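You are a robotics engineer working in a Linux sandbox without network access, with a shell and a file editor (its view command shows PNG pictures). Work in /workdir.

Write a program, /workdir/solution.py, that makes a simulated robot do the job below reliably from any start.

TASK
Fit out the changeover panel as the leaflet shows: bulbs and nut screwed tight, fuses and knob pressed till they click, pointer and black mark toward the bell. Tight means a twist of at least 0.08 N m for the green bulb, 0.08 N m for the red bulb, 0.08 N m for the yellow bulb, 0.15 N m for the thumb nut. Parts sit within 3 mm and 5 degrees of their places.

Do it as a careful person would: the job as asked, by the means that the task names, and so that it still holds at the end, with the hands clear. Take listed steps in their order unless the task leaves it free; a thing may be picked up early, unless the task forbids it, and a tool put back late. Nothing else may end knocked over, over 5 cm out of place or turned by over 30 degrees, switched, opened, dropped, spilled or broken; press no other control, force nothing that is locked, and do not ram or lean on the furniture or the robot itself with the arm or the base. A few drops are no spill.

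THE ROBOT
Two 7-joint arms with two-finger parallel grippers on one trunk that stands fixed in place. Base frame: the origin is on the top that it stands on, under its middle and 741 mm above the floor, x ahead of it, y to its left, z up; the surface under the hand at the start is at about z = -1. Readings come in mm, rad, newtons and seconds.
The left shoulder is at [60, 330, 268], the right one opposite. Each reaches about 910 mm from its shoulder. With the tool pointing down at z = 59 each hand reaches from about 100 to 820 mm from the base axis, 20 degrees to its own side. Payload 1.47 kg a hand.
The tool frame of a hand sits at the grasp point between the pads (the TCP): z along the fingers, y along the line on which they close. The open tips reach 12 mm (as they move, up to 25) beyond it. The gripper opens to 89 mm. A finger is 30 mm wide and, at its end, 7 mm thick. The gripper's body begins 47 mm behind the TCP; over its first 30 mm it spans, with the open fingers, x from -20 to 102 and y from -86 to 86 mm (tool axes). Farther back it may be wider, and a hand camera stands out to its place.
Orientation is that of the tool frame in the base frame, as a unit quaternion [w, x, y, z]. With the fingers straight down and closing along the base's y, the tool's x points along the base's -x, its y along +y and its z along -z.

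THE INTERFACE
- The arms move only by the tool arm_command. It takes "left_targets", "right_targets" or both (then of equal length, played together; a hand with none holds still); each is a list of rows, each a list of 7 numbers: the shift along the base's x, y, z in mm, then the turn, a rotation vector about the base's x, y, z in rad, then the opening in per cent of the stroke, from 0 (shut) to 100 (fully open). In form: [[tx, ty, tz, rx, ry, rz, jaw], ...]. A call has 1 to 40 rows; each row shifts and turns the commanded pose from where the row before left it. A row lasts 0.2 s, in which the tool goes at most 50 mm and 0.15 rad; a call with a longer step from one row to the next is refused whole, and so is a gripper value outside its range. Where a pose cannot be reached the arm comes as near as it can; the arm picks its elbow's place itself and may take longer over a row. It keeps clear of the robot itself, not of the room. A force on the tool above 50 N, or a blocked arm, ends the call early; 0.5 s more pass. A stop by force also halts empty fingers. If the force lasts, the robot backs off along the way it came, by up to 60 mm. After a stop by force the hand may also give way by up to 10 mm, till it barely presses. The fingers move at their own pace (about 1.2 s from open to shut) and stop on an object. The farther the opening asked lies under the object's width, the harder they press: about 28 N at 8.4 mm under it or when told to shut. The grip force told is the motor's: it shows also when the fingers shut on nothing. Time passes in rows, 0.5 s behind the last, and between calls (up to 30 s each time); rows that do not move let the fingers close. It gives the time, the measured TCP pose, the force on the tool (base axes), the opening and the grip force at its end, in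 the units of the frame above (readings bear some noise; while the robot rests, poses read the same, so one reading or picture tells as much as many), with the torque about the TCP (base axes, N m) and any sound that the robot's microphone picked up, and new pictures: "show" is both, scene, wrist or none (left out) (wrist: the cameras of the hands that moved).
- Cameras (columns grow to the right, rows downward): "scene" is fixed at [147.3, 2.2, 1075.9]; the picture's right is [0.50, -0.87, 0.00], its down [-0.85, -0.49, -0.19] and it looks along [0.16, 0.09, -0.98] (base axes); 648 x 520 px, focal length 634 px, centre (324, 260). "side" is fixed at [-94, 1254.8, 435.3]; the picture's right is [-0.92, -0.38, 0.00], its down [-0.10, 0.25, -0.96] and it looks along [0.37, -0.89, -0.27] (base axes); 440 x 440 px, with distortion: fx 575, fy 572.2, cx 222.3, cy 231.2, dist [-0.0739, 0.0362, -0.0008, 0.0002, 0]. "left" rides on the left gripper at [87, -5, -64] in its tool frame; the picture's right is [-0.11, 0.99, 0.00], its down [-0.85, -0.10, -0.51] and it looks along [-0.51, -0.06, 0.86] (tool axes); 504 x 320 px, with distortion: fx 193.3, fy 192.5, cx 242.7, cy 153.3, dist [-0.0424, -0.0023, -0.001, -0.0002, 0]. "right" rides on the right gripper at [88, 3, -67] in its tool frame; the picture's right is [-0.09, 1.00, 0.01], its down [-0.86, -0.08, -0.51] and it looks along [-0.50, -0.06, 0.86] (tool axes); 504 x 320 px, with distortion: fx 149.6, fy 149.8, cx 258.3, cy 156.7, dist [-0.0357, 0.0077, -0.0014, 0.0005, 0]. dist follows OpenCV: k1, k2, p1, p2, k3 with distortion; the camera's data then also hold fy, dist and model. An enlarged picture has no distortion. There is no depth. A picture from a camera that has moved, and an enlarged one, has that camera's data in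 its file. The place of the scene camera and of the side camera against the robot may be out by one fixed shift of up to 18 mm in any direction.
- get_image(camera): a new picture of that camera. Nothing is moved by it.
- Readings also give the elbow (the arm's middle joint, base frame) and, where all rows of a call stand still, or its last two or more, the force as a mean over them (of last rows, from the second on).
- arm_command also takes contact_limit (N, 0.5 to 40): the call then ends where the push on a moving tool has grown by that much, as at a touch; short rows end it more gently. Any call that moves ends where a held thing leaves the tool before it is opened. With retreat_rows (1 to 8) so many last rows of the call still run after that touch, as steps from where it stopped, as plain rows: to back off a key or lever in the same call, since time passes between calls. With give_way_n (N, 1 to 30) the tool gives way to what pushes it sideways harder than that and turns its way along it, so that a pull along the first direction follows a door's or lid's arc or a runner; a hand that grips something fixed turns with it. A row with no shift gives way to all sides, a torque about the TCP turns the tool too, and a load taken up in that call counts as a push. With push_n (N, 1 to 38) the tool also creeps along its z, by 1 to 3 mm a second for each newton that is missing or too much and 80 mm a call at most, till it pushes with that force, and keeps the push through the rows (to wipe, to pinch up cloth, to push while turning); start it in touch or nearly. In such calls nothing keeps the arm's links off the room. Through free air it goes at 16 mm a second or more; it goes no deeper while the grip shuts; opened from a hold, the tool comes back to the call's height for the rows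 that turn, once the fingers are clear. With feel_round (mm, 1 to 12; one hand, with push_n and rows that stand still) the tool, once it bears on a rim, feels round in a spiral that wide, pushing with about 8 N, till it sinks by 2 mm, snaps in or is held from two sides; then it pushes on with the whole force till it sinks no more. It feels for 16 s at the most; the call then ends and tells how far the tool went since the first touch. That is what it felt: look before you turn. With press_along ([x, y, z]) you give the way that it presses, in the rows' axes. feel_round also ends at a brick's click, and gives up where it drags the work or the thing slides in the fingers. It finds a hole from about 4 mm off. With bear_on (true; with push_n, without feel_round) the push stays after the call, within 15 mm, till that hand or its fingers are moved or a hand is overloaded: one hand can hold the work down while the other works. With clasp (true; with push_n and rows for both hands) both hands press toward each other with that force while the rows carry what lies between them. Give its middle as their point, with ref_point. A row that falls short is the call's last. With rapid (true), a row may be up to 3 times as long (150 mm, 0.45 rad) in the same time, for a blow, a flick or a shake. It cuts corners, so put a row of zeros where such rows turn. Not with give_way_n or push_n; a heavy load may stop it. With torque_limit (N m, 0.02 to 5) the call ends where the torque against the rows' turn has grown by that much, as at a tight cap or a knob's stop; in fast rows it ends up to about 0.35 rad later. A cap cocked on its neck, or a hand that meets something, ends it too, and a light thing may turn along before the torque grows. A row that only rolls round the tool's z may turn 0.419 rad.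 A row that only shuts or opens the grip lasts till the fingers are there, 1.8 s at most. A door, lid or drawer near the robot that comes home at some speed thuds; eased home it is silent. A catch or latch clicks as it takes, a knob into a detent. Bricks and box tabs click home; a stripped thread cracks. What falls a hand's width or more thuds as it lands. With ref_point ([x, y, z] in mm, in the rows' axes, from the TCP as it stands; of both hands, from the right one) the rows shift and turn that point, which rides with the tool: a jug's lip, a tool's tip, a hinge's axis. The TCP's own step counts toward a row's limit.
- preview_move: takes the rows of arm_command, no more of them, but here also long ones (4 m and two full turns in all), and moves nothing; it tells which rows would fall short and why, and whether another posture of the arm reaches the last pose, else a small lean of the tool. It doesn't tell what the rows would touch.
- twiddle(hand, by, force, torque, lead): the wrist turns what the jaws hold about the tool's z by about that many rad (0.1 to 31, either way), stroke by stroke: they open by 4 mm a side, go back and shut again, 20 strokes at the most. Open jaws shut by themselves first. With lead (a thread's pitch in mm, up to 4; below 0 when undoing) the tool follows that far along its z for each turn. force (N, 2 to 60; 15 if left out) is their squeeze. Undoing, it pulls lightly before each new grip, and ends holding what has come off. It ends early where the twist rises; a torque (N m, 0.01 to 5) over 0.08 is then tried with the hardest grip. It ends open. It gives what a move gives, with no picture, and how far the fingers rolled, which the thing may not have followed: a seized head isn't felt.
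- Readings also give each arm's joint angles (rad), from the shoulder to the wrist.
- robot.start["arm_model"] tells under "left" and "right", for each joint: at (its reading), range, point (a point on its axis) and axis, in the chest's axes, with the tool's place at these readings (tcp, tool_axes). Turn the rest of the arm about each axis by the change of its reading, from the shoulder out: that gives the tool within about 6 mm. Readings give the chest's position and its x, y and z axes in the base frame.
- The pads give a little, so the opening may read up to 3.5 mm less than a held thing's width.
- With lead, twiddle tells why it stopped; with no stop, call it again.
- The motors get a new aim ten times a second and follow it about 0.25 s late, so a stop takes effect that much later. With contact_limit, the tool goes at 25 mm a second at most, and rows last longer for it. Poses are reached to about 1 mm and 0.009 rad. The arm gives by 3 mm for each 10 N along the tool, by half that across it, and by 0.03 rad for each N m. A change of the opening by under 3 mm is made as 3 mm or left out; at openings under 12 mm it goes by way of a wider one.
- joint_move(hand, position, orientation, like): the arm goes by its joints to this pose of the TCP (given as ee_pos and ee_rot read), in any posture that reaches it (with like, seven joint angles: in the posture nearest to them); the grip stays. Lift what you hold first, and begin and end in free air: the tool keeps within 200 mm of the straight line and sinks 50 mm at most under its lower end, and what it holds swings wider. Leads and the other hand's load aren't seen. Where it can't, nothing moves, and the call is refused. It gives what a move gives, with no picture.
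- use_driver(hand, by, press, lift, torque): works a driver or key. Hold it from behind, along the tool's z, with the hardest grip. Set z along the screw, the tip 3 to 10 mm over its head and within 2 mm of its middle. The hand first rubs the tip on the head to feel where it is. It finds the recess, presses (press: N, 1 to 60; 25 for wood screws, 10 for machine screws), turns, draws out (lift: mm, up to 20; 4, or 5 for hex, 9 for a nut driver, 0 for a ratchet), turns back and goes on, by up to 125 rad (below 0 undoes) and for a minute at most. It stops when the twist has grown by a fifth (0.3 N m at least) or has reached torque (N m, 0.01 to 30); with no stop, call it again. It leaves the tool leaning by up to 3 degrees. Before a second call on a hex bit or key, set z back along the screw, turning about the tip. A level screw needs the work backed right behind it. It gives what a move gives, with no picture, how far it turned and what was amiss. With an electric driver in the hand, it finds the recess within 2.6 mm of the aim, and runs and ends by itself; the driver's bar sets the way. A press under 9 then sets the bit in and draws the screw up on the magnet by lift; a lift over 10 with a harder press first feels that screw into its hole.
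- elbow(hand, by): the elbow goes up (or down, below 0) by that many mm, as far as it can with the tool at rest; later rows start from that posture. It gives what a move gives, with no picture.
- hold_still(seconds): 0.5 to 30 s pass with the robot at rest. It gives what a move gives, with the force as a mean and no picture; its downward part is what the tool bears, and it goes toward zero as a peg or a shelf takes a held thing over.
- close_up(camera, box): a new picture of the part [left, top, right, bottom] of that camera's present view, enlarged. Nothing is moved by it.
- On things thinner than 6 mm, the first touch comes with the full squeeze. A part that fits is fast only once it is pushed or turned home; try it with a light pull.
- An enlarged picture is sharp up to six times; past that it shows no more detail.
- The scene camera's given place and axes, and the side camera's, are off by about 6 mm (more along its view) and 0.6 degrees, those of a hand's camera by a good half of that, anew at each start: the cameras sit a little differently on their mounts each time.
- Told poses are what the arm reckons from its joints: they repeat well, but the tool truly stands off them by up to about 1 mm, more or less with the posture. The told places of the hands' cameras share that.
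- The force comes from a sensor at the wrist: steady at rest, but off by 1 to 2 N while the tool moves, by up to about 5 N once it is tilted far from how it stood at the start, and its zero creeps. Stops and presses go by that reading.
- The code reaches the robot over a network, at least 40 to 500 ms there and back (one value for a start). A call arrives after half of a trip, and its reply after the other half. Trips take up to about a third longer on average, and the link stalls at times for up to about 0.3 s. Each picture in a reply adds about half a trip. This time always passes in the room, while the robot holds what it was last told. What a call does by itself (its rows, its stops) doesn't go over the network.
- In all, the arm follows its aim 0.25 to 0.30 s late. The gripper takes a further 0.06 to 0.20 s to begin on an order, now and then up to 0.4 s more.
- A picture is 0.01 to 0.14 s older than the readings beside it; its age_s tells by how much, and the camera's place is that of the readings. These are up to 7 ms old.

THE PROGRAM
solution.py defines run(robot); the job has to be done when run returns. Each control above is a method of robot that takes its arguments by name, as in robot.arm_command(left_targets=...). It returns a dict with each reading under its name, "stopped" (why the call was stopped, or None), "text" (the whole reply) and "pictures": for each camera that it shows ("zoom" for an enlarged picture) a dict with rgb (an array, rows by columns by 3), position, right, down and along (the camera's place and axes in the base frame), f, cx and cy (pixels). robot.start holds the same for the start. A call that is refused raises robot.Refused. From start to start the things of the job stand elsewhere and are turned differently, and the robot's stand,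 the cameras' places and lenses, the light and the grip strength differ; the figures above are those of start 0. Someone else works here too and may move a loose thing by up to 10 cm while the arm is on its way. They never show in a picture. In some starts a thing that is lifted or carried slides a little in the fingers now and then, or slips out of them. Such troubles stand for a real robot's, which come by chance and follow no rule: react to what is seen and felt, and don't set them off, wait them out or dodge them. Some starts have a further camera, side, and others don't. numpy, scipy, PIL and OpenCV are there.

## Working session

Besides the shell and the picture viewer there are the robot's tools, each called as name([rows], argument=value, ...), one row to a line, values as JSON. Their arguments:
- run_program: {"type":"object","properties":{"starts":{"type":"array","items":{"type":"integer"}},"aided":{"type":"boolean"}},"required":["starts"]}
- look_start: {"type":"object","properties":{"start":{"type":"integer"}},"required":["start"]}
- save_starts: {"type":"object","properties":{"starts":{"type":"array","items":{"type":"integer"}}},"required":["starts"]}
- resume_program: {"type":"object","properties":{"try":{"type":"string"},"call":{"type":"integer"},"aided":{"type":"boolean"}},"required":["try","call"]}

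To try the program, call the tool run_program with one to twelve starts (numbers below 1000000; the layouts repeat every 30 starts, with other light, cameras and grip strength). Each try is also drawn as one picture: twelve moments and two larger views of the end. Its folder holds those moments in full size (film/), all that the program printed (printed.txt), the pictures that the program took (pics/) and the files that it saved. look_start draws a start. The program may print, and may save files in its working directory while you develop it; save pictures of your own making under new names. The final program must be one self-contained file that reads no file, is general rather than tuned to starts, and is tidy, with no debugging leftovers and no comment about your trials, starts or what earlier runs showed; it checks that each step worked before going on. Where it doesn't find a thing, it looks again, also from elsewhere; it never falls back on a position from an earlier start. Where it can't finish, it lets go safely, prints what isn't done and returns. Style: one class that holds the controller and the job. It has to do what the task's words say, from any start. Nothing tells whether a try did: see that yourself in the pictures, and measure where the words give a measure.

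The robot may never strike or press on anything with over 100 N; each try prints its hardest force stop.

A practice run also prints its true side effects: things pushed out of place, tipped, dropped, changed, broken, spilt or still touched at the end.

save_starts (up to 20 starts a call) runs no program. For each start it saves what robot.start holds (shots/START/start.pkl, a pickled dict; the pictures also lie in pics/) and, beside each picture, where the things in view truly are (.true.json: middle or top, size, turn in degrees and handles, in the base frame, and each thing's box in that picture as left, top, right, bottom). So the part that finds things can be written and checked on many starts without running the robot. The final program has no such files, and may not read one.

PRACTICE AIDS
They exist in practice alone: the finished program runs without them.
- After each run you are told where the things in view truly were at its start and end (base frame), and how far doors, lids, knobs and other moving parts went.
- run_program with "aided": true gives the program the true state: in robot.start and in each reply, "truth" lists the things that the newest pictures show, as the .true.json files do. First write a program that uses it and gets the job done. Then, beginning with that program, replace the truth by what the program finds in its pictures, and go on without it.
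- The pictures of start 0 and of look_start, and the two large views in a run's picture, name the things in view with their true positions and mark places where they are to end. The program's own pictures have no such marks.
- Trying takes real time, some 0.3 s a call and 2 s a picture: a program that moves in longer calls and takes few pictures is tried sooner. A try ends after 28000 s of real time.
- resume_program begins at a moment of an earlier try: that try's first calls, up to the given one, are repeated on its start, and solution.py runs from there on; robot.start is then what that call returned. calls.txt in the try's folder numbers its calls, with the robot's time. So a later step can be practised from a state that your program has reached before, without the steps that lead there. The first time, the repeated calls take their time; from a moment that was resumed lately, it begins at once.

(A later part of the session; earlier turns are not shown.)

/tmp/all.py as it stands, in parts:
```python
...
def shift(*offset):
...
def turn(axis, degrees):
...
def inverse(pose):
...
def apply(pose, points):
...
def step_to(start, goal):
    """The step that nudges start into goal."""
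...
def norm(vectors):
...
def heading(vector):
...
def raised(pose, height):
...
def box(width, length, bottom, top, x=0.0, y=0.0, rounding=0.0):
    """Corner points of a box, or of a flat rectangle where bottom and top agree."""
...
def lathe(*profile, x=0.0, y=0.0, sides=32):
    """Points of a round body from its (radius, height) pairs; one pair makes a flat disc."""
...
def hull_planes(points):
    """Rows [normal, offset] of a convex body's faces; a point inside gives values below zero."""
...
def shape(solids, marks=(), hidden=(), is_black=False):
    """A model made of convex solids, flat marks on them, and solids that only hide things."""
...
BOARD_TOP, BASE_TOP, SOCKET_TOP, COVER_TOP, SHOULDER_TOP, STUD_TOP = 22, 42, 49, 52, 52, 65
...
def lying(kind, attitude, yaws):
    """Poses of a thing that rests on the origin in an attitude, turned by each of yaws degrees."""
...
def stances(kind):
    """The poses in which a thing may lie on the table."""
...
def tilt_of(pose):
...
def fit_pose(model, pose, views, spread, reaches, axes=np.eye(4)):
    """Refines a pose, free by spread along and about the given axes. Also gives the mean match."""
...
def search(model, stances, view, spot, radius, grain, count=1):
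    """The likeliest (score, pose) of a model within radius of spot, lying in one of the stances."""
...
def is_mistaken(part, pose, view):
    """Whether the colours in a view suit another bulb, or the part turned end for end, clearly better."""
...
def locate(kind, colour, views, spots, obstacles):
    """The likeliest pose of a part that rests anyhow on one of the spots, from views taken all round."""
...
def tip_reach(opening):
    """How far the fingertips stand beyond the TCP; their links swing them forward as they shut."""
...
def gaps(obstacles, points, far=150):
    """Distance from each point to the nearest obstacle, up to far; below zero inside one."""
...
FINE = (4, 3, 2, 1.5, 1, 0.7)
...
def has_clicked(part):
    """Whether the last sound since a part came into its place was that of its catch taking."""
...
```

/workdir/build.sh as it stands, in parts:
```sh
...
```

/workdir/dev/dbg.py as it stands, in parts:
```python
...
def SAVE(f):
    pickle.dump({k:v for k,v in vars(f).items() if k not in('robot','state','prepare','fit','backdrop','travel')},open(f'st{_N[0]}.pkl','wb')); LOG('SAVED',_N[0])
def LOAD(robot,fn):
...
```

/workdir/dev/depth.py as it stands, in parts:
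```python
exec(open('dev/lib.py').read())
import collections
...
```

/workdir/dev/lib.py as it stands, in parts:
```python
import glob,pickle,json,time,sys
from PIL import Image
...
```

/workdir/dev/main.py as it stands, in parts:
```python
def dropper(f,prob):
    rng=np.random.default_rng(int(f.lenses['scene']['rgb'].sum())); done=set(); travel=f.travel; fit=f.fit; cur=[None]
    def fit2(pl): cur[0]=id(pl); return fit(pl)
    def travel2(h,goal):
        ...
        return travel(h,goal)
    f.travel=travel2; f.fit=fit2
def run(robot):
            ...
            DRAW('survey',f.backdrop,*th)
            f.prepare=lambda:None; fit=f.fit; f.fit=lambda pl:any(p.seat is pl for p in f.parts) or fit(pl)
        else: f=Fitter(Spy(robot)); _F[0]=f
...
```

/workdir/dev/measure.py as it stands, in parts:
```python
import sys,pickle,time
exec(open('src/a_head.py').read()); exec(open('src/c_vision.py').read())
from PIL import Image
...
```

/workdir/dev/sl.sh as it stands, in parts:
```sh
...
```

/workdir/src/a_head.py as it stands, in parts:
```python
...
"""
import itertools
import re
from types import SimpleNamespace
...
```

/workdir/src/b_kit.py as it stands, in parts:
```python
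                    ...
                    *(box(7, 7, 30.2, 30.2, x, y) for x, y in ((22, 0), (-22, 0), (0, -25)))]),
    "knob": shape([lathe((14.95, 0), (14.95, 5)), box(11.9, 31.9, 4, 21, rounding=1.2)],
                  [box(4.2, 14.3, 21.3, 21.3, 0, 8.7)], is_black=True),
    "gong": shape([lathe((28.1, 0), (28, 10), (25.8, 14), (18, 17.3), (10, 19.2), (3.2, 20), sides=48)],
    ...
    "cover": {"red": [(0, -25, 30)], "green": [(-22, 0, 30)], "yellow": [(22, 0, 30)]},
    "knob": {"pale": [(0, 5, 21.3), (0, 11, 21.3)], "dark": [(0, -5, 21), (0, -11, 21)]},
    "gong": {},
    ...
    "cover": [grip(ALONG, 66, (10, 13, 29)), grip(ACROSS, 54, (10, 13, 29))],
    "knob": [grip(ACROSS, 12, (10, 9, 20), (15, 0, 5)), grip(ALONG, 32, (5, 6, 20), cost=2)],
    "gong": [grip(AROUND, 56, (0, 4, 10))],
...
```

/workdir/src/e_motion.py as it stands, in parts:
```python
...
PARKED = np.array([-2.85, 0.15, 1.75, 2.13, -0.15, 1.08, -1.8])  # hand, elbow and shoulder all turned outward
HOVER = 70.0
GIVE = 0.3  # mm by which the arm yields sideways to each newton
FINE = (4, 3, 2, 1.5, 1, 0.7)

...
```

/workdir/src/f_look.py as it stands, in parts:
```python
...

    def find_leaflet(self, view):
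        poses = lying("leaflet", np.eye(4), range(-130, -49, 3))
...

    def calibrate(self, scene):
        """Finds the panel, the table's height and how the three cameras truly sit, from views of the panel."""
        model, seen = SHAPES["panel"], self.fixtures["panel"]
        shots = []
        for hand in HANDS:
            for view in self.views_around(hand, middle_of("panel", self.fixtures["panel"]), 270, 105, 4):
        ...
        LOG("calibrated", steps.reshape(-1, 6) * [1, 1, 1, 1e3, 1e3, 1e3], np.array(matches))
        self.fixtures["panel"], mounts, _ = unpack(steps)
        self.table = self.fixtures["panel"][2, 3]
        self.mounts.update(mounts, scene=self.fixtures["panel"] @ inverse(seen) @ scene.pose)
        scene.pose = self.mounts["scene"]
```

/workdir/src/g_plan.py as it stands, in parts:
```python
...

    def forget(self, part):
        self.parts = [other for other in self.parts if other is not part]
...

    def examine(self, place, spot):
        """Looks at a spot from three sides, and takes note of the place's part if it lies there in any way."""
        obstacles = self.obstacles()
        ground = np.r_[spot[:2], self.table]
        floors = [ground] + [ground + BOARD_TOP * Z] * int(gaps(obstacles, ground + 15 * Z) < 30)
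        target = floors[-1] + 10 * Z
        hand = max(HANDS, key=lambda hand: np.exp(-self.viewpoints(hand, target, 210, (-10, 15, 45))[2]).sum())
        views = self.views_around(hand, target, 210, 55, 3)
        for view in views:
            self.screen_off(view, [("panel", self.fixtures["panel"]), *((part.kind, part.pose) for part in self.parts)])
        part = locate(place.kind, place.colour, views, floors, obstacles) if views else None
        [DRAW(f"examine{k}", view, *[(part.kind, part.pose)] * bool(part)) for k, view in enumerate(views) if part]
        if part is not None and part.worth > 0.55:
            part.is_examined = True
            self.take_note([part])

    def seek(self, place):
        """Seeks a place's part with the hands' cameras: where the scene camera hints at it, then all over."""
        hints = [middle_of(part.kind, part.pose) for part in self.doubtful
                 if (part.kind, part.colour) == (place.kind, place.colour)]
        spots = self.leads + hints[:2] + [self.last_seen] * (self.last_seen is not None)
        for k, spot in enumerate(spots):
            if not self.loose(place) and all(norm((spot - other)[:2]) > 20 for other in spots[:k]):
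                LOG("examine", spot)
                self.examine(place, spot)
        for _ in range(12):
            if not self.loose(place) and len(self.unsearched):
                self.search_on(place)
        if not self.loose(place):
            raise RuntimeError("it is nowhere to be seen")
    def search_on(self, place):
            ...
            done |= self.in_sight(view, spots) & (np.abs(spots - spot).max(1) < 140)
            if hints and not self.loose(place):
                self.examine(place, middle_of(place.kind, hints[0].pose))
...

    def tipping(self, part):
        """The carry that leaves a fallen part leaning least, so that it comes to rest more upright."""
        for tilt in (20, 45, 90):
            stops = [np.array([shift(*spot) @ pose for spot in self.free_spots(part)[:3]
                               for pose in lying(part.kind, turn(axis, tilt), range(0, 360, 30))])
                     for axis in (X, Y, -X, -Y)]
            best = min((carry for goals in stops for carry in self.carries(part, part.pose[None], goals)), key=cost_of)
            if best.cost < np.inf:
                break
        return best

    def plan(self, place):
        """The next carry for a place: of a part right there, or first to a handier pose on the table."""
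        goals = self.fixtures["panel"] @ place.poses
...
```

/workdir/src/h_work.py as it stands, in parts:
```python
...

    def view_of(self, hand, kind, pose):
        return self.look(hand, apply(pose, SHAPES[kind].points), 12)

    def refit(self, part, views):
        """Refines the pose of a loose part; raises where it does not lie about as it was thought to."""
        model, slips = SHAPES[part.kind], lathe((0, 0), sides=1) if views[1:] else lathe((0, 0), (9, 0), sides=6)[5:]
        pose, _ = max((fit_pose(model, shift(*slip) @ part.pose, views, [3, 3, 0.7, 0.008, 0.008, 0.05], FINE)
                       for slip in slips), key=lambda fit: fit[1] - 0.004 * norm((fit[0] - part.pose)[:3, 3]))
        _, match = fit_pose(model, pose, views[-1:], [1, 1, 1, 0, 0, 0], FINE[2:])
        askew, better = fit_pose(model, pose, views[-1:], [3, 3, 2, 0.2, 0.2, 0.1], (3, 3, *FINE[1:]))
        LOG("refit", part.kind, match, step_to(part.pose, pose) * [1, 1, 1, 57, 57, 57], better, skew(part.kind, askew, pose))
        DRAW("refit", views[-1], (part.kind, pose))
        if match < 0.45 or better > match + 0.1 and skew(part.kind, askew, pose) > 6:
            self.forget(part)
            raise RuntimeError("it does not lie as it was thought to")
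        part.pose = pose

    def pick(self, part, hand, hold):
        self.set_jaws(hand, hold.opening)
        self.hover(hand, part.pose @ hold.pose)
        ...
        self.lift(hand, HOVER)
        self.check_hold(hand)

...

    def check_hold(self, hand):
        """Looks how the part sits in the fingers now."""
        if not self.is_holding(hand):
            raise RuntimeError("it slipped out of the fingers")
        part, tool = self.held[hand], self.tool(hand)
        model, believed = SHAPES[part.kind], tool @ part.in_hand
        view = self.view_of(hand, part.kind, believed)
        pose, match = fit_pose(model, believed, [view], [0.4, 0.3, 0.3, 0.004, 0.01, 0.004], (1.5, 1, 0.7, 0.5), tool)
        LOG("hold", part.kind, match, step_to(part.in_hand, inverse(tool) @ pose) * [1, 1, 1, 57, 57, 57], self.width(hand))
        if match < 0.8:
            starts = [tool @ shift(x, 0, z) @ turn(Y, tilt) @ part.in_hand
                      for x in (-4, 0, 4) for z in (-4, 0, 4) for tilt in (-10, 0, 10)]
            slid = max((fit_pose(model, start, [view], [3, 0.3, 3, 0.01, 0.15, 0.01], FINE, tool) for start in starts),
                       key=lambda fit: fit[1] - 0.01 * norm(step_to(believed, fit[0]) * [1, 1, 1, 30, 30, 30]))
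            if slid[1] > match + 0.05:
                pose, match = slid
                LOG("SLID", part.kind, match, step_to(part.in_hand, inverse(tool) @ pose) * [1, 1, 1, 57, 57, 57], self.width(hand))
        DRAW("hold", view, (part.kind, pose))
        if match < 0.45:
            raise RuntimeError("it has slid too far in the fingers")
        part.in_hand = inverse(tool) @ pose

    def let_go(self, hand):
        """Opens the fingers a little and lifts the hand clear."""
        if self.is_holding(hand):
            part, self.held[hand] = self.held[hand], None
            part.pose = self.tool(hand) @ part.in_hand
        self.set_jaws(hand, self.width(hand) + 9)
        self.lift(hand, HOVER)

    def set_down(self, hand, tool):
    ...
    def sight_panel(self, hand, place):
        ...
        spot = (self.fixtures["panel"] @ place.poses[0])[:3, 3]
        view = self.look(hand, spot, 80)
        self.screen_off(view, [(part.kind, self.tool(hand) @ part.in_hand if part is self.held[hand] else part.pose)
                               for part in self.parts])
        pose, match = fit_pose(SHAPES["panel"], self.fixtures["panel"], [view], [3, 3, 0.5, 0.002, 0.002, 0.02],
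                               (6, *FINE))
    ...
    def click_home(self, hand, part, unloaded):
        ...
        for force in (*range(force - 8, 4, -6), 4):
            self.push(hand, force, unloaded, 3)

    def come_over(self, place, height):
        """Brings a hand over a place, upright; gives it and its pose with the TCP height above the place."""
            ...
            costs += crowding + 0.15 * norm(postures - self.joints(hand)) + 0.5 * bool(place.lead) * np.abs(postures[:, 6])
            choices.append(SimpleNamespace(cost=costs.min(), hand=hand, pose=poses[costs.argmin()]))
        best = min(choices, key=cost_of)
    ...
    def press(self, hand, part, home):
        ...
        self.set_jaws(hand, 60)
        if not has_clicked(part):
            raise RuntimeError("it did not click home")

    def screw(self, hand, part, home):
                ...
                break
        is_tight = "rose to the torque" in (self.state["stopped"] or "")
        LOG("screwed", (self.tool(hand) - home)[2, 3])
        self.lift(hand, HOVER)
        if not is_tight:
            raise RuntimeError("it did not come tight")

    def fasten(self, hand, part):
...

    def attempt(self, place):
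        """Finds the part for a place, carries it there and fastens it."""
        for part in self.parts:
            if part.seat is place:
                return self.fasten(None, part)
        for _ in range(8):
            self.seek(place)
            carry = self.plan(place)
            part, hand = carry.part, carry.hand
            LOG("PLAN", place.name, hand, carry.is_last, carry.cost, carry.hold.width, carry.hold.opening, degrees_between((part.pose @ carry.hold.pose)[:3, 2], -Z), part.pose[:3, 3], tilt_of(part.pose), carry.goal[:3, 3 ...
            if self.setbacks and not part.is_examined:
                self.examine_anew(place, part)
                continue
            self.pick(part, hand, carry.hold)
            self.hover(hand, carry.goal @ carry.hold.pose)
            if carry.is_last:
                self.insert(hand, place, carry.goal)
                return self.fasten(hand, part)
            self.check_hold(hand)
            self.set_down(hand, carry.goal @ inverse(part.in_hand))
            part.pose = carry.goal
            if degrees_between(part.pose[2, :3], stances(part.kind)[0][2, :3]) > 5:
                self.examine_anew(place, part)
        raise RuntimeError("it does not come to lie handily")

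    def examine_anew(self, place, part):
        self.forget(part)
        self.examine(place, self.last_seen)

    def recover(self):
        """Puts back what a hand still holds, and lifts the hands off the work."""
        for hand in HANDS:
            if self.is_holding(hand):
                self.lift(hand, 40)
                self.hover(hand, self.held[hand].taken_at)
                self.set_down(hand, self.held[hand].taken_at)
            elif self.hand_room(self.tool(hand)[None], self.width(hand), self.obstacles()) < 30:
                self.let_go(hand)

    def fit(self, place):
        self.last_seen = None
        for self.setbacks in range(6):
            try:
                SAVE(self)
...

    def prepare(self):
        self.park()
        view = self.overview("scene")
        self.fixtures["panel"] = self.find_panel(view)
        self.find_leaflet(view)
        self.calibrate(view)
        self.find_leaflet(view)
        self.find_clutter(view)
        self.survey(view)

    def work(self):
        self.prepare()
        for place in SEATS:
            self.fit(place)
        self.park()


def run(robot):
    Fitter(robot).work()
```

```bash
cd /workdir && cat > /tmp/e.py <<'E'
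exec(open('dev/ed.py').read())
sub('src/b_kit.py','''shape([lathe((14.95, 0), (14.95, 5)), box(11.9, 31.9, 4, 21, rounding=1.2)],
                  [box(4.2, 14.3, 21.3, 21.3, 0, 8.7)], is_black=True),''','''shape([lathe((15, 0), (15, 5)), box(11.9, 32, 4, 21, 0, 1, rounding=1.1)],
                  [box(4.2, 14.2, 21.2, 21.2, 0, 9)], is_black=True),''')
sub('src/b_kit.py','''    "knob": [grip(ACROSS, 12, (10, 9, 20), (15, 0, 5)), grip(ALONG, 32, (5, 6, 20), cost=2)],''',
'''    "knob": [grip(ACROSS, 12, (10, 9, 20), (15, 0, 5)), grip(shift(*Y) @ ALONG, 32, (5, 6, 20), cost=2)],''')
sub('src/b_kit.py','"knob": {"pale": [(0, 5, 21.3), (0, 11, 21.3)], "dark": [(0, -5, 21), (0, -11, 21)]},','"knob": {"pale": [(0, 6, 21.2), (0, 12, 21.2)], "dark": [(0, -5, 21), (0, -10, 21)]},')

redef('src/h_work.py','refit','''
    def refit(self, part, views):
        """Refines the pose of a loose part; raises where it does not lie about as it was thought to."""
        model, slips = SHAPES[part.kind], [0 * Z] + ([] if views[1:] else list(lathe((9, 0), sides=6)))
        pose, _ = max((fit_pose(model, shift(*slip) @ part.pose, views, [3, 3, 0.7, 0.008, 0.008, 0.05], FINE)
                       for slip in slips), key=lambda fit: fit[1] - 0.004 * norm((fit[0] - part.pose)[:3, 3]))
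        _, match = fit_pose(model, pose, views[-1:], [1, 1, 1, 0, 0, 0], FINE[2:])
        askew, better = fit_pose(model, pose, views[-1:], [3, 3, 2, 0.2, 0.2, 0.1], (3, 3, *FINE[1:]))
        LOG("refit", part.kind, match, step_to(part.pose, pose) * [1, 1, 1, 57, 57, 57], better, skew(part.kind, askew, pose))
        DRAW("refit", views[-1], (part.kind, pose))
        is_askew = better > match + 0.1 and skew(part.kind, askew, pose) > 6
        if match < 0.45 or is_askew or is_mistaken(part, pose, views[-1]):
            self.forget(part)
            raise RuntimeError("it does not lie as it was thought to")
        part.pose = pose
''')
redef('src/h_work.py','check_hold','''
    def check_hold(self, hand):
        """Looks how the part sits in the fingers now; along the line of sight only a clear slide shows."""
        if not self.is_holding(hand):
            raise RuntimeError("it slipped out of the fingers")
        part, tool = self.held[hand], self.tool(hand)
        model, believed = SHAPES[part.kind], tool @ part.in_hand
        sight = tool @ turn(Y, heading((middle_of(part.kind, part.in_hand) - self.mounts[hand][:3, 3])[[2, 0]]))
        view = self.view_of(hand, part.kind, believed)

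        def slide(pose):
            moved = (middle_of(part.kind, pose) - middle_of(part.kind, believed)) @ sight[:3, :3]
            return np.hypot(norm(moved / [1.2, 9, 3.6]), skew(part.kind, pose, believed) / 4)

        pose, match = fit_pose(model, believed, [view], [0.5, 0.3, 0, 0.004, 0.01, 0.004], (1.5, 1, 0.7, 0.5), sight)
        LOG("hold", part.kind, match, step_to(part.in_hand, inverse(tool) @ pose) * [1, 1, 1, 57, 57, 57], self.width(hand))
        if match < 0.8:
            starts = [tool @ shift(x, 0, z) @ turn(Y, tilt) @ part.in_hand
                      for x in (-4, 0, 4) for z in (-4, 0, 4, 8) for tilt in (-10, 0, 10)]
            slid = max((fit_pose(model, start, [view], [3, 0.3, 3, 0.01, 0.15, 0.01], FINE, tool) for start in starts),
                       key=lambda fit: fit[1] - 0.015 * slide(fit[0]))
            LOG("slid?", slid[1], slide(slid[0]), step_to(part.in_hand, inverse(tool) @ slid[0]) * [1, 1, 1, 57, 57, 57], tool[2, :3])
            if slid[1] > match + 0.05 and (slide(slid[0]) > 1 or match < 0.55):
                pose, match = slid
                LOG("SLID", part.kind, match, step_to(part.in_hand, inverse(tool) @ pose) * [1, 1, 1, 57, 57, 57], self.width(hand))
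        DRAW("hold", view, (part.kind, pose))
        if match < 0.45:
            raise RuntimeError("it has slid too far in the fingers")
        part.in_hand = inverse(tool) @ pose
''')
redef('src/h_work.py','inspect','''
    def inspect(self, hand, part, height):
        """Looks whether a part sits squarely in its place, height mm above home; raises if not."""
        goal = raised(self.home_of(part.seat, part.pose), height)
        view = self.view_of(hand, part.kind, goal)
        self.screen_off(view, part)
        part.pose, match = fit_pose(SHAPES[part.kind], goal, [view], [0.7, 0.7, 1.5, 0.02, 0.02, 0.1], FINE, goal)
        LOG("inspect", part.seat.name, match, step_to(np.eye(4), inverse(goal) @ part.pose) * [1, 1, 1, 57, 57, 57])
        DRAW("inspect", view, (part.kind, part.pose))
        is_off = norm((part.pose - goal)[:3, 3]) > 3 + height or skew(part.kind, part.pose, goal) > 5 + height
        if match < 0.45 or is_off or is_mistaken(part, part.pose, view):
            if not part.is_fast:
                self.forget(part)
            raise RuntimeError("it does not sit squarely in its place")
''')
redef('src/h_work.py','fasten','''
    def fasten(self, part, hand=None):
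        """Screws or presses home a part that rests in its place, and looks whether it sits there well."""
        place, way = part.seat, GRIPS[part.kind][0]
        is_due = (place.lead or place.clicks) and not part.is_fast
        if is_due or hand is None:
            hand, home = self.come_over(place, way.face[:, 2].min() + tip_reach(way.width) if place.lead
                                        else SHAPES[part.kind].points[:, 2].max() + tip_reach(0))
        if is_due:
            self.inspect(hand, part, place.rest)
            (self.screw if place.lead else self.press)(hand, part, home)
            if not part.is_fast:
                raise RuntimeError("it did not come tight" if place.lead else "it did not click home")
        self.inspect(hand, part, 0.0)
''')
sub('src/h_work.py','''        if not has_clicked(part):
            raise RuntimeError("it did not click home")
''','')
sub('src/h_work.py','''        is_tight = "rose''','''        part.is_fast = "rose''')
sub('src/h_work.py','''        if not is_tight:
            raise RuntimeError("it did not come tight")
''','')
sub('src/h_work.py','''            self.push(hand, force, unloaded, 3)
''','''            self.push(hand, force, unloaded, 3)
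        part.is_fast = has_clicked(part)
''')
redef('src/f_look.py','screen_off','''
    def screen_off(self, view, subject=None):
        """Tells a view that the panel and the parts, all but its subject, may stand in its way."""
        things = [(part.kind, part.pose) for part in self.parts if part is not subject]
        for kind, pose in things + [("panel", self.fixtures["panel"])] * (subject != "panel"):
            view.screens += [hull_planes(apply(inverse(view.pose) @ pose, solid)) for solid in SHAPES[kind].solids]
''')
sub('src/h_work.py','''        self.screen_off(view, [(part.kind, self.tool(hand) @ part.in_hand if part is self.held[hand] else part.pose)
                               for part in self.parts])
''','''        self.screen_off(view, "panel")
''')
sub('src/h_work.py','''        part.in_hand = inverse(tool) @ pose
''','''        part.pose, part.in_hand = pose, inverse(tool) @ pose
''')
sub('src/g_plan.py','''self.screen_off(view, [("panel", self.fixtures["panel"]), *((part.kind, part.pose) for part in self.parts)])''','self.screen_off(view)')
E
python3 /tmp/e.py; grep -h "twiddle" runs/022_start[01]/log.txt | cut -c1-330; grep -h "screwed" runs/022*/log.txt | awk '{printf "%s ",$4}'; grep -h -A12 "sunk cover.* 5.94\|sunk cover.* 1.78" runs/022*/log.txt | cut -c1-180 | head -30
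```

```text
[567 c345]    > twiddle right {'by': 31, 'torque': 0.22, 'lead': 1.0} [372.6, -37.0, 84.1] F [0.3, -0.6, -0.1] T [0.07, 0.03, 0.02] w 34.90 0.10 ['fingers rolled: 18.326', 'strokes: 7']
[629 c346]    > twiddle right {'by': 31, 'torque': 0.22, 'lead': 1.0} [372.4, -36.8, 81.3] F [0.6, -0.4, 0.1] T [0.05, 0.07, 0.02] w 34.00 0.10 ['fingers rolled: 15.533', 'strokes: 6']
[690 c347]    > twiddle right {'by': 31, 'torque': 0.22, 'lead': 1.0} [372.3, -37.2, 80.8] F [0.3, -0.9, 0.0] T [0.12, 0.04, 0.01] w 33.60 0.00 ['fingers rolled: 3.578', 'strokes: 4', 'stopped: the twist at the wrist rose to the torque asked for']
[777 c385]    > twiddle right {'by': 31, 'torque': 0.12, 'lead': 2.8} [356.9, 196.0, 85.8] F [0.6, -0.5, 0.1] T [0.07, 0.08, 0.01] w 41.60 0.00 ['fingers rolled: 14.975', 'strokes: 7', 'stopped: the twist at the wrist rose to the torque asked for']
[922 c440]    > twiddle left {'by': 31, 'torque': 0.12, 'lead': 2.8} [363.5, 128.9, 84.7] F [0.3, 0.1, -0.6] T [-0.02, 0.07, 0.0] w 41.60 0.10 ['fingers rolled: 15.621', 'strokes: 8', 'stopped: the twist at the wrist rose to the torque asked for']
[1046 c479]    > twiddle left {'by': 31, 'torque': 0.12, 'lead': 2.8} [369.8, 61.4, 86.6] F [0.4, 0.3, -0.7] T [-0.05, 0.07, -0.01] w 41.60 0.00 ['fingers rolled: 15.219', 'strokes: 8', 'stopped: the twist at the wrist rose to the torque asked for']
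[613 c396]    > twiddle right {'by': 31, 'torque': 0.22, 'lead': 1.0} [455.5, -239.9, 81.5] F [-0.5, -0.4, -0.3] T [0.06, -0.09, -0.01] w 34.10 0.10 ['fingers rolled: 18.326', 'strokes: 7']
[675 c397]    > twiddle right {'by': 31, 'torque': 0.22, 'lead': 1.0} [455.2, -240.1, 78.3] F [-0.3, 0.1, -0.2] T [0.0, -0.05, 0.0] w 34.10 0.10 ['fingers rolled: 15.708', 'strokes: 6']
[736 c398]    > twiddle right {'by': 31, 'torque': 0.22, 'lead': 1.0} [455.3, -240.3, 79.0] F [-0.2, -0.1, 0.0] T [0.02, -0.04, -0.01] w 34.10 0.00 ['fingers rolled: 3.613', 'strokes: 4', 'stopped: the twist at the wrist rose to the torque asked for']
[892 c482]    > twiddle right {'by': 31, 'torque': 0.12, 'lead': 2.8} [419.9, -9.5, 81.3] F [-0.3, -0.2, -0.2] T [0.05, -0.06, 0.0] w 41.60 0.00 ['fingers rolled: 15.411', 'strokes: 8', 'stopped: the twist at the wrist rose to the torque asked for']
[1010 c520]    > twiddle left {'by': 31, 'torque': 0.12, 'lead': 2.8} [431.3, -75.8, 81.3] F [-0.1, -0.2, -0.4] T [-0.01, 0.02, 0.01] w 41.20 0.00 ['fingers rolled: 15.01', 'strokes: 7', 'stopped: the twist at the wrist rose to the torque asked for']
[1153 c576]    > twiddle right {'by': 31, 'torque': 0.12, 'lead': 2.8} [444.0, -141.6, 80.4] F [-0.8, -0.3, -0.4] T [0.05, -0.13, -0.01] w 41.60 0.00 ['fingers rolled: 15.254', 'strokes: 8', 'stopped: the twist at the wrist rose to the torque asked for']
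-1.90 0.79 -0.31 1.59 -0.01 -0.02 -0.02 -0.92 0.42 0.10 0.30 -0.70 -0.34 1.44 -0.66 0.14 -2.40 -2.72 -0.34 1.56 -1.14 0.79 0.88 -0.32 0.28 -1.49 -0.60 0.20 -0.80 -2.21 0.07 0.87 1.37 [311 c204] sunk cover [ 0.82  0.35  5.94  0.19 -0.14 -0.04]
[313 c206] hold cover 0.87 [ 0.04 -0.01 -0.05  0.03  0.03  0.01] 66.00
[313 c207] panel 0.92 [ 0.3  -0.02 -0.19] [ 0.04  0.06 -0.03]
[314 c209]    > arm_command right {'push_n': 5} [343.6, -259.8, 45.1] F [-1.5, -0.9, 5.7] T [0.06, 0.04, 0.02] w 66.00 22.80 []
[318 c209] sunk cover [ 0.54  0.72 -0.62 -0.16 -0.08 -0.1 ]
[318 c210]    > arm_command right {'push_n': 2} [343.0, -260.2, 45.1] F [2.2, 1.7, 1.9] T [0.03, -0.01, -0.01] w 66.00 22.50 []
[322 c213] inspect cover 0.94 [ 0.19 -0.2  -0.48  0.    0.12  0.01]
[322 c213] SAVED 213
[322 c213] PLAN knob right False 3.10 12 30 29.88 [ 204.46 -388.71   -4.93] 0.12 [150.   -80.    -4.94] 0.00
[333 c217] refit knob 0.83 [ 0.87 -1.33 -0.01 -0.05  0.03  1.46] 0.82 0.73
[334 c219]    > arm_command right {'contact_limit': 5} [203.6, -397.5, 28.8] F [-0.8, 0.1, 0.9] T [-0.1, -0.1, -0.04] w 29.60 0.10 []
[336 c220] refit knob 0.84 [ 0.04  0.23 -0.26  0.03  0.05  0.26] 0.84 0.08
[339 c222] gripped 12.00 12 22.30 [-1.   0.6  0.9]
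--
[276 c157] sunk cover [-0.05 -0.02  1.78  0.2   0.18  0.14]
[276 c158]    > arm_command right {'push_n': 2} [275.1, -291.5, 46.9] F [0.0, 0.8, 0.5] T [-0.14, -0.05, 0.03] w 54.10 21.90 []
[281 c161] inspect cover 0.96 [-0.42 -0.23 -0.17 -0.21  0.19  0.22]
[281 c161] SAVED 161
[281 c161] PLAN knob right True 0.89 12 30 15.11 [ 491.23 -495.05   -4.97] 0.12 [ 272.9  -292.02   47.84] 0.00
[289 c165] refit knob 0.72 [ 0.31 -1.73 -0.34 -0.09 -0.01  0.55] 0.85 2.19
[289 c165] SETBACK knob it does not lie as it was thought to
[294 c176] found bulb block None 1.63 [305.94  49.34   7.32]
[294 c176] found grooved block None 1.58 [265.91 145.27   4.61]
[294 c176] found bulb yellow 1.51 [294.3   88.6    9.17]
[294 c176] found nut None 1.48 [ 469.83 -329.93    2.03]
[294 c176] found bulb green 1.48 [134.62 212.71   9.19]
[294 c176] found bulb red 1.45 [460.46   1.75   9.15]
```

```bash
cd /workdir && cat > /tmp/e.py <<'E'
exec(open('dev/ed.py').read())
sub('src/a_head.py','import itertools\n','import contextlib\nimport copy\nimport itertools\n')
redef('src/f_look.py','screen_off','''
    def screened(self, view, subject=None):
        """The view, told that the panel and the parts, all but its subject, may stand in its way."""
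        things = [(part.kind, part.pose) for part in self.parts if part is not subject]
        things += [("panel", self.fixtures["panel"])] * (subject != "panel")
        view = copy.copy(view)
        view.screens = view.screens + [hull_planes(apply(inverse(view.pose) @ pose, solid))
                                       for kind, pose in things for solid in SHAPES[kind].solids]
        return view
''')
sub('src/h_work.py','''        view = self.look(hand, spot, 80)
        self.screen_off(view, "panel")
''','''        view = self.screened(self.look(hand, spot, 80), "panel")
''')
sub('src/h_work.py','''        view = self.view_of(hand, part.kind, goal)
        self.screen_off(view, part)
''','''        view = self.screened(self.view_of(hand, part.kind, goal), part)
''')
redef('src/g_plan.py','examine','''
    def examine(self, place, spot):
        """Looks at a spot from three sides, and takes note of the place's part if it rests there in any way."""
        home = self.fixtures["panel"] @ place.poses[0]
        core = apply(home, [0, 0, 3])
        obstacles = [one for one in self.obstacles() if gaps([one], np.array([core, core + 9 * Z])).min() > 0]
        heights = [0]
        if gaps(obstacles, np.r_[spot[:2], self.table + 15]) < 30:
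            heights.append(BOARD_TOP)
        if norm((spot - core)[:2]) < 40:
            heights.append(place.poses[0][2, 3] + place.rest)
        floors = [np.r_[spot[:2], self.table + height] for height in heights]
        target = floors[-1] + 10 * Z
        hand = max(HANDS, key=lambda hand: np.exp(-self.viewpoints(hand, target, 210, (-10, 15, 45))[2]).sum())
        views = [self.screened(view) for view in self.views_around(hand, target, 210, 55, 3)]
        part = locate(place.kind, place.colour, views, floors, obstacles) if views else None
        [DRAW(f"examine{k}", view, *[(part.kind, part.pose)] * bool(part)) for k, view in enumerate(views) if part]
        if part is None or part.worth < 0.55:
            return
        LOG("examined", part.kind, part.worth, middle_of(part.kind, part.pose), tilt_of(part.pose))
        part.is_examined = True
        self.parts.append(part)
        offset = (part.pose - home)[:3, 3]
        if (norm(offset[:2]) < 2.5 and offset[2] < place.rest + 3
                and skew(part.kind, part.pose, self.home_of(place, part.pose)) < 4 + place.rest):
            part.seat = place
''')
sub('src/g_plan.py','''    def forget(self, part):''','''    def seated(self, place):
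        return [part for part in self.parts if part.seat is place]

    def lacks(self, place):
        return not self.loose(place) + self.seated(place)

    def forget(self, part):''')
sub('src/g_plan.py','not self.loose(place) and','self.lacks(place) and',2)
sub('src/g_plan.py','if not self.loose(place):','if self.lacks(place):')
sub('src/g_plan.py','if hints and not self.loose(place):','if hints and self.lacks(place):')
redef('src/g_plan.py','tipping','''
    def tipping(self, part):
        """The carry that leaves a fallen part leaning least, so that it comes to rest more upright."""
        spots = self.free_spots(part)[:3]
        for tilt, height in ((20, 0), (45, 0), (55, 40 * (part.kind == "gong")), (90, 0)):
            stops = [np.array([shift(*spot) @ raised(pose, height) for spot in spots
                               for pose in lying(part.kind, turn(axis, tilt), range(0, 360, 30))])
                     for axis in (X, Y, -X, -Y)]
            best = min((carry for goals in stops for carry in self.carries(part, part.pose[None], goals)), key=cost_of)
            if best.cost < np.inf:
                break
        return best
''')
sub('src/h_work.py','''            choices.append(SimpleNamespace(cost=costs.min(),''','''            costs += max(0, self.setbacks - 1) * self.chance.random(len(costs))
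            choices.append(SimpleNamespace(cost=costs.min(),''')
redef('src/h_work.py','attempt','''
    def attempt(self, place):
        """Finds the part for a place, carries it there and fastens it."""
        if self.setbacks:
            self.survey()
        for _ in range(8):
            self.seek(place)
            if self.seated(place):
                return self.fasten(*self.seated(place))
            carry = self.plan(place)
            part, hand = carry.part, carry.hand
            LOG("PLAN", place.name, hand, carry.is_last, carry.cost, carry.hold.width, carry.hold.opening, degrees_between((part.pose @ carry.hold.pose)[:3, 2], -Z), part.pose[:3, 3], tilt_of(part.pose), carry.goal[:3, 3], tilt_of(carry.goal))
            if self.setbacks and not part.is_examined:
                self.examine_anew(place, part)
                continue
            self.pick(part, hand, carry.hold)
            self.hover(hand, carry.goal @ carry.hold.pose)
            if carry.is_last:
                self.insert(hand, place, carry.goal)
                return self.fasten(part, hand)
            self.check_hold(hand)
            self.set_down(hand, carry.goal @ inverse(part.in_hand))
            part.pose = carry.goal
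            if degrees_between(part.pose[2, :3], stances(part.kind)[0][2, :3]) > 5:
                self.examine_anew(place, part)
        raise RuntimeError("it does not come to lie handily")
''')
redef('src/h_work.py','recover','''
    def recover(self):
        """Puts down what a hand still holds, where it was taken if it can, and lifts the hands off the work."""
        for hand in HANDS:
            if self.is_holding(hand):
                self.lift(hand, 40)
                with contextlib.suppress(RuntimeError, self.robot.Refused):
                    self.hover(hand, self.held[hand].taken_at)
            if self.is_holding(hand):
                lowest = apply(self.aims[hand], self.load_balls(hand)[:, :3])[:, 2].min()
                self.set_down(hand, raised(self.aims[hand], self.table - lowest))
            elif self.hand_room(self.tool(hand)[None], self.width(hand), self.obstacles()) < 30:
                self.let_go(hand)
''')
redef('src/h_work.py','fit','''
    def persist(self, name, step, *arguments):
        """Takes a step, and after each setback lets go and takes it again; says whether it worked."""
        self.last_seen = None
        for self.setbacks in range(TRIES):
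            try:
                SAVE(self)
                if self.setbacks:
                    self.recover()
                step(*arguments)
                return True
            except (RuntimeError, ValueError, self.robot.Refused) as setback:
                print(f"{name}: {setback}")
                LOG("SETBACK", name, setback, traceback.format_exc() if isinstance(setback, ValueError) else "")
        return False
''')
redef('src/h_work.py','prepare','''
    def prepare(self):
        """Finds the panel, learns how the cameras sit, and takes stock of the table."""
        self.park()
        view = self.overview("scene")
        self.find_leaflet(view)
        seen = self.find_panel(view)
        self.fixtures["panel"] = self.seek_panel() if seen is None else seen
        self.calibrate()
        if seen is not None:
            self.mounts["scene"] = view.pose = self.fixtures["panel"] @ inverse(seen) @ view.pose
        self.find_leaflet(view)
        self.find_clutter(view)
        self.survey(view)

    def review(self):
        """With the hands clear, looks over the finished panel, and closely at any part that is in doubt."""
        self.park()
        view = self.view_of("scene", "panel", self.fixtures["panel"])
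        for part in (part for place in SEATS for part in self.seated(place)):
            part.is_fast = True
            _, match = fit_pose(SHAPES[part.kind], self.home_of(part.seat, part.pose), [self.screened(view, part)],
                                [1.5, 1.5, 0, 0, 0, 0], FINE[1:])
            LOG("review", part.seat.name, match)
            if match < 0.5:
                self.fasten(part)

    def withdraw(self):
        self.recover()
        self.park()
''')
redef('src/h_work.py','work','''
    def work(self):
        """Takes the job's steps in order till one fails, ends with the hands clear and tells what is left."""
        steps = [("finding the panel", self.prepare), *((place.name, self.attempt, place) for place in SEATS),
                 ("the final check", self.review)]
        while steps and self.persist(*steps[0]):
            del steps[0]
        self.persist("clearing the hands", self.withdraw)
        print("Not done: " + ", ".join(step[0] for step in steps) if steps else "The panel is fitted out.")
''')
sub('src/h_work.py','''    def view_of(self, hand, kind, pose):
        return self.look(hand,''','''    def view_of(self, camera, kind, pose):
        return self.look(camera,''')
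sub('src/e_motion.py','HOVER = 70.0\n','HOVER = 70.0\nTRIES = 8\n')
sub('src/f_look.py','''    def find_leaflet(self, view):''','''    def seek_panel(self):
        """Seeks the panel from high up with the hands' cameras; gives its pose."""
        for y, hand in itertools.product((0, 150, -150), HANDS):
            for view in self.views_around(hand, np.array([330, y, self.table]), 380, 300, 1):
                pose = self.find_panel(view)
                if pose is not None:
                    return pose
        raise RuntimeError("it is nowhere to be seen")

    def find_leaflet(self, view):''')
sub('src/f_look.py','''    def calibrate(self, scene):
        """Finds the panel, the table's height and how the three cameras truly sit, from views of the panel."""
        model, seen = SHAPES["panel"], self.fixtures["panel"]
        shots = []
''','''    def calibrate(self):
        """Finds the panel's pose, the table's height and how the hands' cameras truly sit."""
        model, shots = SHAPES["panel"], []
''')
sub('src/f_look.py','''        self.fixtures["panel"], mounts, _ = unpack(steps)
''','''        if np.mean(matches) < 0.6:
            raise RuntimeError("the views of the panel disagree")
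        self.fixtures["panel"], mounts, _ = unpack(steps)
''')
sub('src/f_look.py','''        self.mounts.update(mounts, scene=self.fixtures["panel"] @ inverse(seen) @ scene.pose)
        scene.pose = self.mounts["scene"]
''','''        self.mounts.update(mounts)

''')
sub('dev/main.py','''travel=f.travel; fit=f.fit; cur=[None]
    def fit2(pl): cur[0]=id(pl); return fit(pl)''','''travel=f.travel; fit=f.attempt; cur=[None]
    def fit2(pl): cur[0]=id(pl); return fit(pl)''')
sub('dev/main.py','f.fit=fit2','f.attempt=fit2')
sub('dev/main.py','fit=f.fit; f.fit=lambda pl:any(p.seat is pl for p in f.parts) or fit(pl)','fit=f.attempt; done=[id(p.seat) for p in f.parts]; f.attempt=lambda pl:id(pl) in done or fit(pl)')
sub('dev/dbg.py',"'prepare','fit',","'prepare','attempt',")
sub('dev/lib.py','import glob,','import traceback,glob,')
E
python3 /tmp/e.py; grep -h -A12 calibrated runs/022*/log.txt | grep "\]\] \[" | sed 's/.*\]\] //'; cat > dev/t.py <<'E'
exec(open('dev/lib.py').read())
for s in (13,8,3,9,2):
    fn=sorted(glob.glob(f'runs/022_start{s}/w*survey.pkl'))[-1]; v,th=wview(fn); f=world(s)
    spot=np.array([340,-40,f.table])
    print(s,[(round(float(sc),2),round(fit_pose(SHAPES['panel'],p,[v],[20,20,25,.012,.012,.1],(12,8,6,4,3,2,1.5,1))[1],2)) for sc,p in search(SHAPES["panel"], lying("panel", np.eye(4), range(0, 360, 3)), v, spot, 380, 4, 3)])
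E
python3 dev/t.py
```

```text
[0.93 0.9  0.92 0.93 0.9  0.9  0.92 0.92]
[0.93 0.91 0.94 0.93 0.9  0.92 0.9  0.92]
[0.95 0.94 0.95 0.94 0.89 0.92 0.92 0.93]
[0.93 0.88 0.91 0.94 0.94 0.93 0.93 0.91]
[0.92 0.9  0.91 0.92 0.88 0.88 0.89 0.89]
[0.95 0.94 0.94 0.94 0.92 0.93 0.93 0.94]
[0.94 0.92 0.93 0.93 0.92 0.91 0.92 0.93]
[0.94 0.92 0.94 0.92 0.92 0.92 0.92]
[0.87 0.85 0.85 0.88 0.9  0.89 0.46 0.92]
[0.86 0.86 0.87 0.85 0.84 0.86 0.86 0.89]
13 [(0.53, 0.76), (0.32, 0.48), (0.28, 0.51)]
8 [(0.47, 0.73), (0.3, 0.46), (0.26, 0.5)]
3 [(0.45, 0.78), (0.28, 0.53), (0.28, 0.52)]
9 [(0.49, 0.73), (0.29, 0.51), (0.28, 0.5)]
2 [(0.48, 0.73), (0.3, 0.55), (0.26, 0.5)]
```

```bash
cd /workdir && sed -i 's/CAP_REAL,CAP_SIM,DROP=.*/CAP_REAL,CAP_SIM,DROP=3000,2400,0/' dev/dbg.py && ./build.sh dev/dbg.py dev/main.py && python3 -m pyflakes solution.py 2>&1 | head; timeout 300 python3 dev/plan.py 6
```

```text
python3.13: No module named pyflakes
6 44s f:r 3.1 w40/58 a0d [130 167]>[134 151] | f:l 4.5 w36/54 a0d [  59 -150]>[141  64] | b:l 2.5 w28/46 a0d [ 183 -179]>[ 150 -190] | b:r 2.3 w28/46 a0d [431  77]>[485  54] | b:l 2.5 w28/46 a0d [ 467 -170]>[ 510 -230]
```

run_program(starts=[2,6])

```text
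start 2: the program ran to its end; ended at 1689 s after 627 calls; force stops 0; side effects: none; picture: runs/023_start2/film.png
truly, at the start (base frame, mm): changeover panel middle [273.0, -43.0, 29.0], turned -81.0 degrees; switch cover middle [333.0, -263.0, 11.0], turned 148.0 degrees; bell gong middle [257.0, -484.0, 6.0], turned 180.0 degrees; green bulb middle [111.0, -45.0, 10.0], turned 165.0 degrees; red bulb middle [480.0, 39.0, 10.0], turned 97.0 degrees; yellow bulb middle [452.0, 198.0, 10.0], turned 65.0 degrees; porcelain fuse middle [41.0, 204.0, 7.0], turned 12.0 degrees; porcelain fuse middle [202.0, 381.0, 7.0], turned -170.0 degrees; porcelain fuse middle [284.0, 364.0, 7.0], turned -13.0 degrees; pointer knob middle [220.0, -265.0, 7.0], turned 151.0 degrees; thumb nut middle [262.0, -409.0, 3.0], turned -54.0 degrees; leaflet middle [631.0, -9.0, 129.0], turned -81.0 degrees; bulb block middle [261.0, 182.0, 8.0], turned -81.0 degrees; grooved block middle [286.0, 287.0, 6.0], turned -89.0 degrees; broad beans tin middle [730.0, -497.0, 50.0], turned -43.0 degrees
truly, at the end (base frame, mm): changeover panel middle [274.0, -44.0, 29.0], turned -81.0 degrees; switch cover middle [241.0, -158.0, 33.0], turned -81.0 degrees; bell gong middle [354.0, -140.0, 41.0], turned -20.0 degrees; green bulb middle [323.0, 91.0, 60.0], turned 67.0 degrees; red bulb middle [333.0, 25.0, 60.0], turned 167.0 degrees; yellow bulb middle [344.0, -41.0, 60.0], turned 165.0 degrees; porcelain fuse middle [226.0, -60.0, 44.0], turned -81.0 degrees; porcelain fuse middle [215.0, 6.0, 44.0], turned 99.0 degrees; porcelain fuse middle [205.0, 72.0, 44.0], turned -81.0 degrees; pointer knob middle [242.0, -158.0, 60.0], turned -81.0 degrees; thumb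 nut middle [354.0, -140.0, 58.0], turned 67.0 degrees; tomato paste tin middle [506.0, 894.0, 54.0], turned -68.0 degrees; scrap tray middle [95.0, 1061.0, 7.0], turned -81.0 degrees; istikan tea glass middle [576.0, 533.0, 41.0], turned -131.0 degrees; blue-rimmed tea saucer middle [576.0, 533.0, 6.0], turned -144.0 degrees
fuse: it does not lie as it was thought to
gong: it does not lie as it was thought to
The panel is fitted out.

start 6: the program ran to its end; ended at 1610 s after 727 calls; force stops 0; side effects: none; picture: runs/023_start6/film.png
truly, at the start (base frame, mm): changeover panel middle [343.0, -205.0, 26.0], turned -80.0 degrees; switch cover middle [578.0, -526.0, 9.0], turned 176.0 degrees; bell gong middle [167.0, -396.0, 4.0], turned -77.0 degrees; green bulb middle [167.0, -153.0, 8.0], turned 122.0 degrees; red bulb middle [461.0, 74.0, 8.0], turned -6.0 degrees; yellow bulb middle [493.0, -154.0, 8.0], turned 31.0 degrees; porcelain fuse middle [70.0, -164.0, 5.0], turned -53.0 degrees; porcelain fuse middle [344.0, 236.0, 5.0], turned 49.0 degrees; porcelain fuse middle [126.0, 149.0, 5.0], turned -103.0 degrees; pointer knob middle [169.0, -296.0, 4.0], turned -180.0 degrees; thumb nut middle [449.0, -478.0, 1.0], turned 15.0 degrees; leaflet middle [660.0, -141.0, 126.0], turned -81.0 degrees; bulb block middle [306.0, 27.0, 6.0], turned -82.0 degrees; grooved block middle [325.0, 118.0, 3.0], turned -74.0 degrees
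truly, at the end (base frame, mm): changeover panel middle [343.0, -205.0, 26.0], turned -80.0 degrees; switch cover middle [313.0, -320.0, 31.0], turned -80.0 degrees; bell gong middle [167.0, -396.0, 4.0], turned -77.0 degrees; green bulb middle [167.0, -153.0, 8.0], turned 122.0 degrees; red bulb middle [461.0, 74.0, 8.0], turned -6.0 degrees; yellow bulb middle [493.0, -154.0, 8.0], turned 31.0 degrees; porcelain fuse middle [295.0, -222.0, 43.0], turned -79.0 degrees; porcelain fuse middle [271.0, -91.0, 42.0], turned 100.0 degrees; porcelain fuse middle [283.0, -157.0, 42.0], turned 100.0 degrees; pointer knob middle [169.0, -296.0, 4.0], turned -180.0 degrees; thumb nut middle [449.0, -478.0, 1.0], turned 15.0 degrees; tomato paste tin middle [569.0, 733.0, 51.0], turned -69.0 degrees
knob: it found no way there; nothing moved
knob: the fingers did not shut on it squarely
knob: it found no way there; nothing moved
knob: it found no way there; nothing moved
knob: it found no way there; nothing moved
knob: it found no way there; nothing moved
knob: it found no way there; nothing moved
knob: it found no way there; nothing moved
Not done: knob, gong, nut, green bulb, red bulb, yellow bulb, the final check
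```

```bash
cd /workdir && dev/sl.sh 023_start6 260 | awk '/inspect cover/{p=1} p' | grep -v "leads\|located\|examine \|SAVED" | head -60; grep -B2 SETBACK runs/023_start2/log.txt | cut -c1-200; grep -E "review|END|REFUSED" runs/023_start2/log.txt | cut -c1-150
```

```text
[384 c203] inspect cover 0.95 [ 0.07 0.21 -0.4 -0.58 0.11 0.01]
[415 c218] examined knob 0.83 [ 168.7 -296.31 3.7 ] 0.41
[415 c218] PLAN knob left True 1.91 12 22 15.34 [ 168.74 -295.37 -6.9 ] 0.41 [ 312.53 -320.07 45.96] 0.00
[433 c219] REFUSED joint_move it found no way there; nothing moved
[435 c220] REFUSED joint_move it found no way there; nothing moved
[437 c221] REFUSED joint_move it found no way there; nothing moved
[438 c222] REFUSED joint_move it found no way there; nothing moved
[438 c222] SETBACK knob it found no way there; nothing moved 
[572 c286] examined knob 0.81 [ 168.55 -296.15 4.1 ] 0.50
[572 c286] PLAN knob left False 3.56 12 22 29.95 [ 168.62 -295.14 -6.5 ] 0.50 [510. 179. -6.84] 0.00
[602 c291] refit knob 0.79 [ 0.4 -0.22 -0.36 0.01 0.14 -0.01] 0.79 0.26
[604 c293] > {contact_limit: 5} z56.6 F[-0.1, -0.5, 0.0] w22.80 ["left hand out of reach, approached as far as the arm can: row 1 (row 1: the arm would meet the robots body; short by 10.0 mm and 0.0 rad)"]
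[606 c294] refit knob 0.85 [-0.07 0. 0.01 -0.06 0.02 0.01] 0.85 0.13
[606 c295] > {} z56.6 F[-0.2, -0.6, -0.3] w22.80 ["left hand out of reach, approached as far as the arm can: row 1 (row 1: the arm would meet the robots body; short by 14.0 mm and 0.0 rad)"]
[609 c296] gripped 3.30 12 0.10 [ 0. -0.3 -0.2]
[609 c296] SETBACK knob the fingers did not shut on it squarely 
[749 c360] examined knob 0.83 [ 168.64 -296.14 3.24] 0.02
[749 c360] PLAN knob left True 1.90 12 22 14.98 [ 168.63 -295.13 -7.36] 0.02 [ 312.53 -320.07 45.96] 0.00
[768 c361] REFUSED joint_move it found no way there; nothing moved
[770 c362] REFUSED joint_move it found no way there; nothing moved
[772 c363] REFUSED joint_move it found no way there; nothing moved
[773 c364] REFUSED joint_move it found no way there; nothing moved
[773 c364] SETBACK knob it found no way there; nothing moved 
[907 c427] examined knob 0.80 [ 168.89 -296.19 4.38] 0.55
[907 c427] PLAN knob left True 2.53 12 22 15.55 [ 168.87 -295.3 -6.23] 0.55 [ 312.53 -320.07 45.96] 0.00
[928 c428] REFUSED joint_move it found no way there; nothing moved
[930 c429] REFUSED joint_move it found no way there; nothing moved
[932 c430] REFUSED joint_move it found no way there; nothing moved
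[934 c431] REFUSED joint_move it found no way there; nothing moved
[934 c431] SETBACK knob it found no way there; nothing moved 
[1070 c491] examined knob 0.81 [ 168.56 -296.29 3.53] 0.27
[1070 c491] PLAN knob left True 3.22 12 22 15.26 [ 168.55 -295.34 -7.07] 0.27 [ 312.53 -320.07 45.96] 0.00
[1092 c492] REFUSED joint_move it found no way there; nothing moved
[1095 c493] REFUSED joint_move it found no way there; nothing moved
[1097 c494] REFUSED joint_move it found no way there; nothing moved
[1098 c495] REFUSED joint_move it found no way there; nothing moved
[1098 c495] SETBACK knob it found no way there; nothing moved 
[1234 c557] examined knob 0.80 [ 168.88 -296.04 4.24] 0.58
[1234 c557] PLAN knob left True 2.49 12 22 15.40 [ 168.8 -295.12 -6.36] 0.58 [ 312.53 -320.07 45.96] 0.00
[1257 c559] REFUSED joint_move it found no way there; nothing moved
[1260 c560] REFUSED joint_move it found no way there; nothing moved
[1262 c561] REFUSED joint_move it found no way there; nothing moved
[1263 c562] REFUSED joint_move it found no way there; nothing moved
[1263 c562] SETBACK knob it found no way there; nothing moved 
[1399 c623] examined knob 0.82 [ 168.82 -296.14 4.07] 0.20
[1399 c623] PLAN knob left True 3.26 12 22 15.20 [ 168.81 -295.18 -6.53] 0.20 [ 312.53 -320.07 45.96] 0.00
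[1422 c624] REFUSED joint_move it found no way there; nothing moved
[1424 c625] REFUSED joint_move it found no way there; nothing moved
[1426 c626] REFUSED joint_move it found no way there; nothing moved
[1428 c627] REFUSED joint_move it found no way there; nothing moved
[1428 c627] SETBACK knob it found no way there; nothing moved 
[1566 c689] examined knob 0.80 [ 168.98 -296.23 4.62] 0.34
[1566 c689] PLAN knob left True 2.91 12 22 15.33 [ 168.96 -295.29 -5.99] 0.34 [ 312.53 -320.07 45.96] 0.00
[1593 c691] REFUSED joint_move it found no way there; nothing moved
[1596 c692] REFUSED joint_move it found no way there; nothing moved
[1598 c693] REFUSED joint_move it found no way there; nothing moved
[1599 c694] REFUSED joint_move it found no way there; nothing moved
[1599 c694] SETBACK knob it found no way there; nothing moved 
[1610 c698] END real 1676.17 cpu 508.80 /workdir/runs/023_start6
[136 c54]    > arm_command left {'contact_limit': 5} [312.4, 357.8, 26.1] F [0.6, 0.0, 0.0] T [0.0, 0.06, 0.01] w 58.10 0.10 []
[139 c55] refit fuse 0.16 [ 0.2  -0.04  0.11 -0.01 -0.11  0.  ] 0.35 12.70
[139 c55] SETBACK fuse it does not lie as it was thought to 
--
[681 c322] PLAN gong left True 3.93 56 74 51.71 [629.23 632.58  49.19] 109.68 [ 354.15 -139.33   31.65] 0.00
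[707 c327] refit gong 0.00 [ 0.07 -0.18  0.01  0.    0.   -0.05] 0.00 2.18
[707 c327] SETBACK gong it does not lie as it was thought to 
[1688 c627] review fuse 0.96
[1688 c627] review fuse 0.93
[1688 c627] review fuse 0.87
[1688 c627] review cover 0.96
[1688 c627] review knob 0.91
[1688 c627] review gong 0.94
[1688 c627] review nut 0.95
[1688 c627] review green bulb 0.85
[1688 c627] review red bulb 0.87
[1688 c627] review yellow bulb 0.97
[1688 c627] END real 1783.00 cpu 220.44 /workdir/runs/023_start2
```

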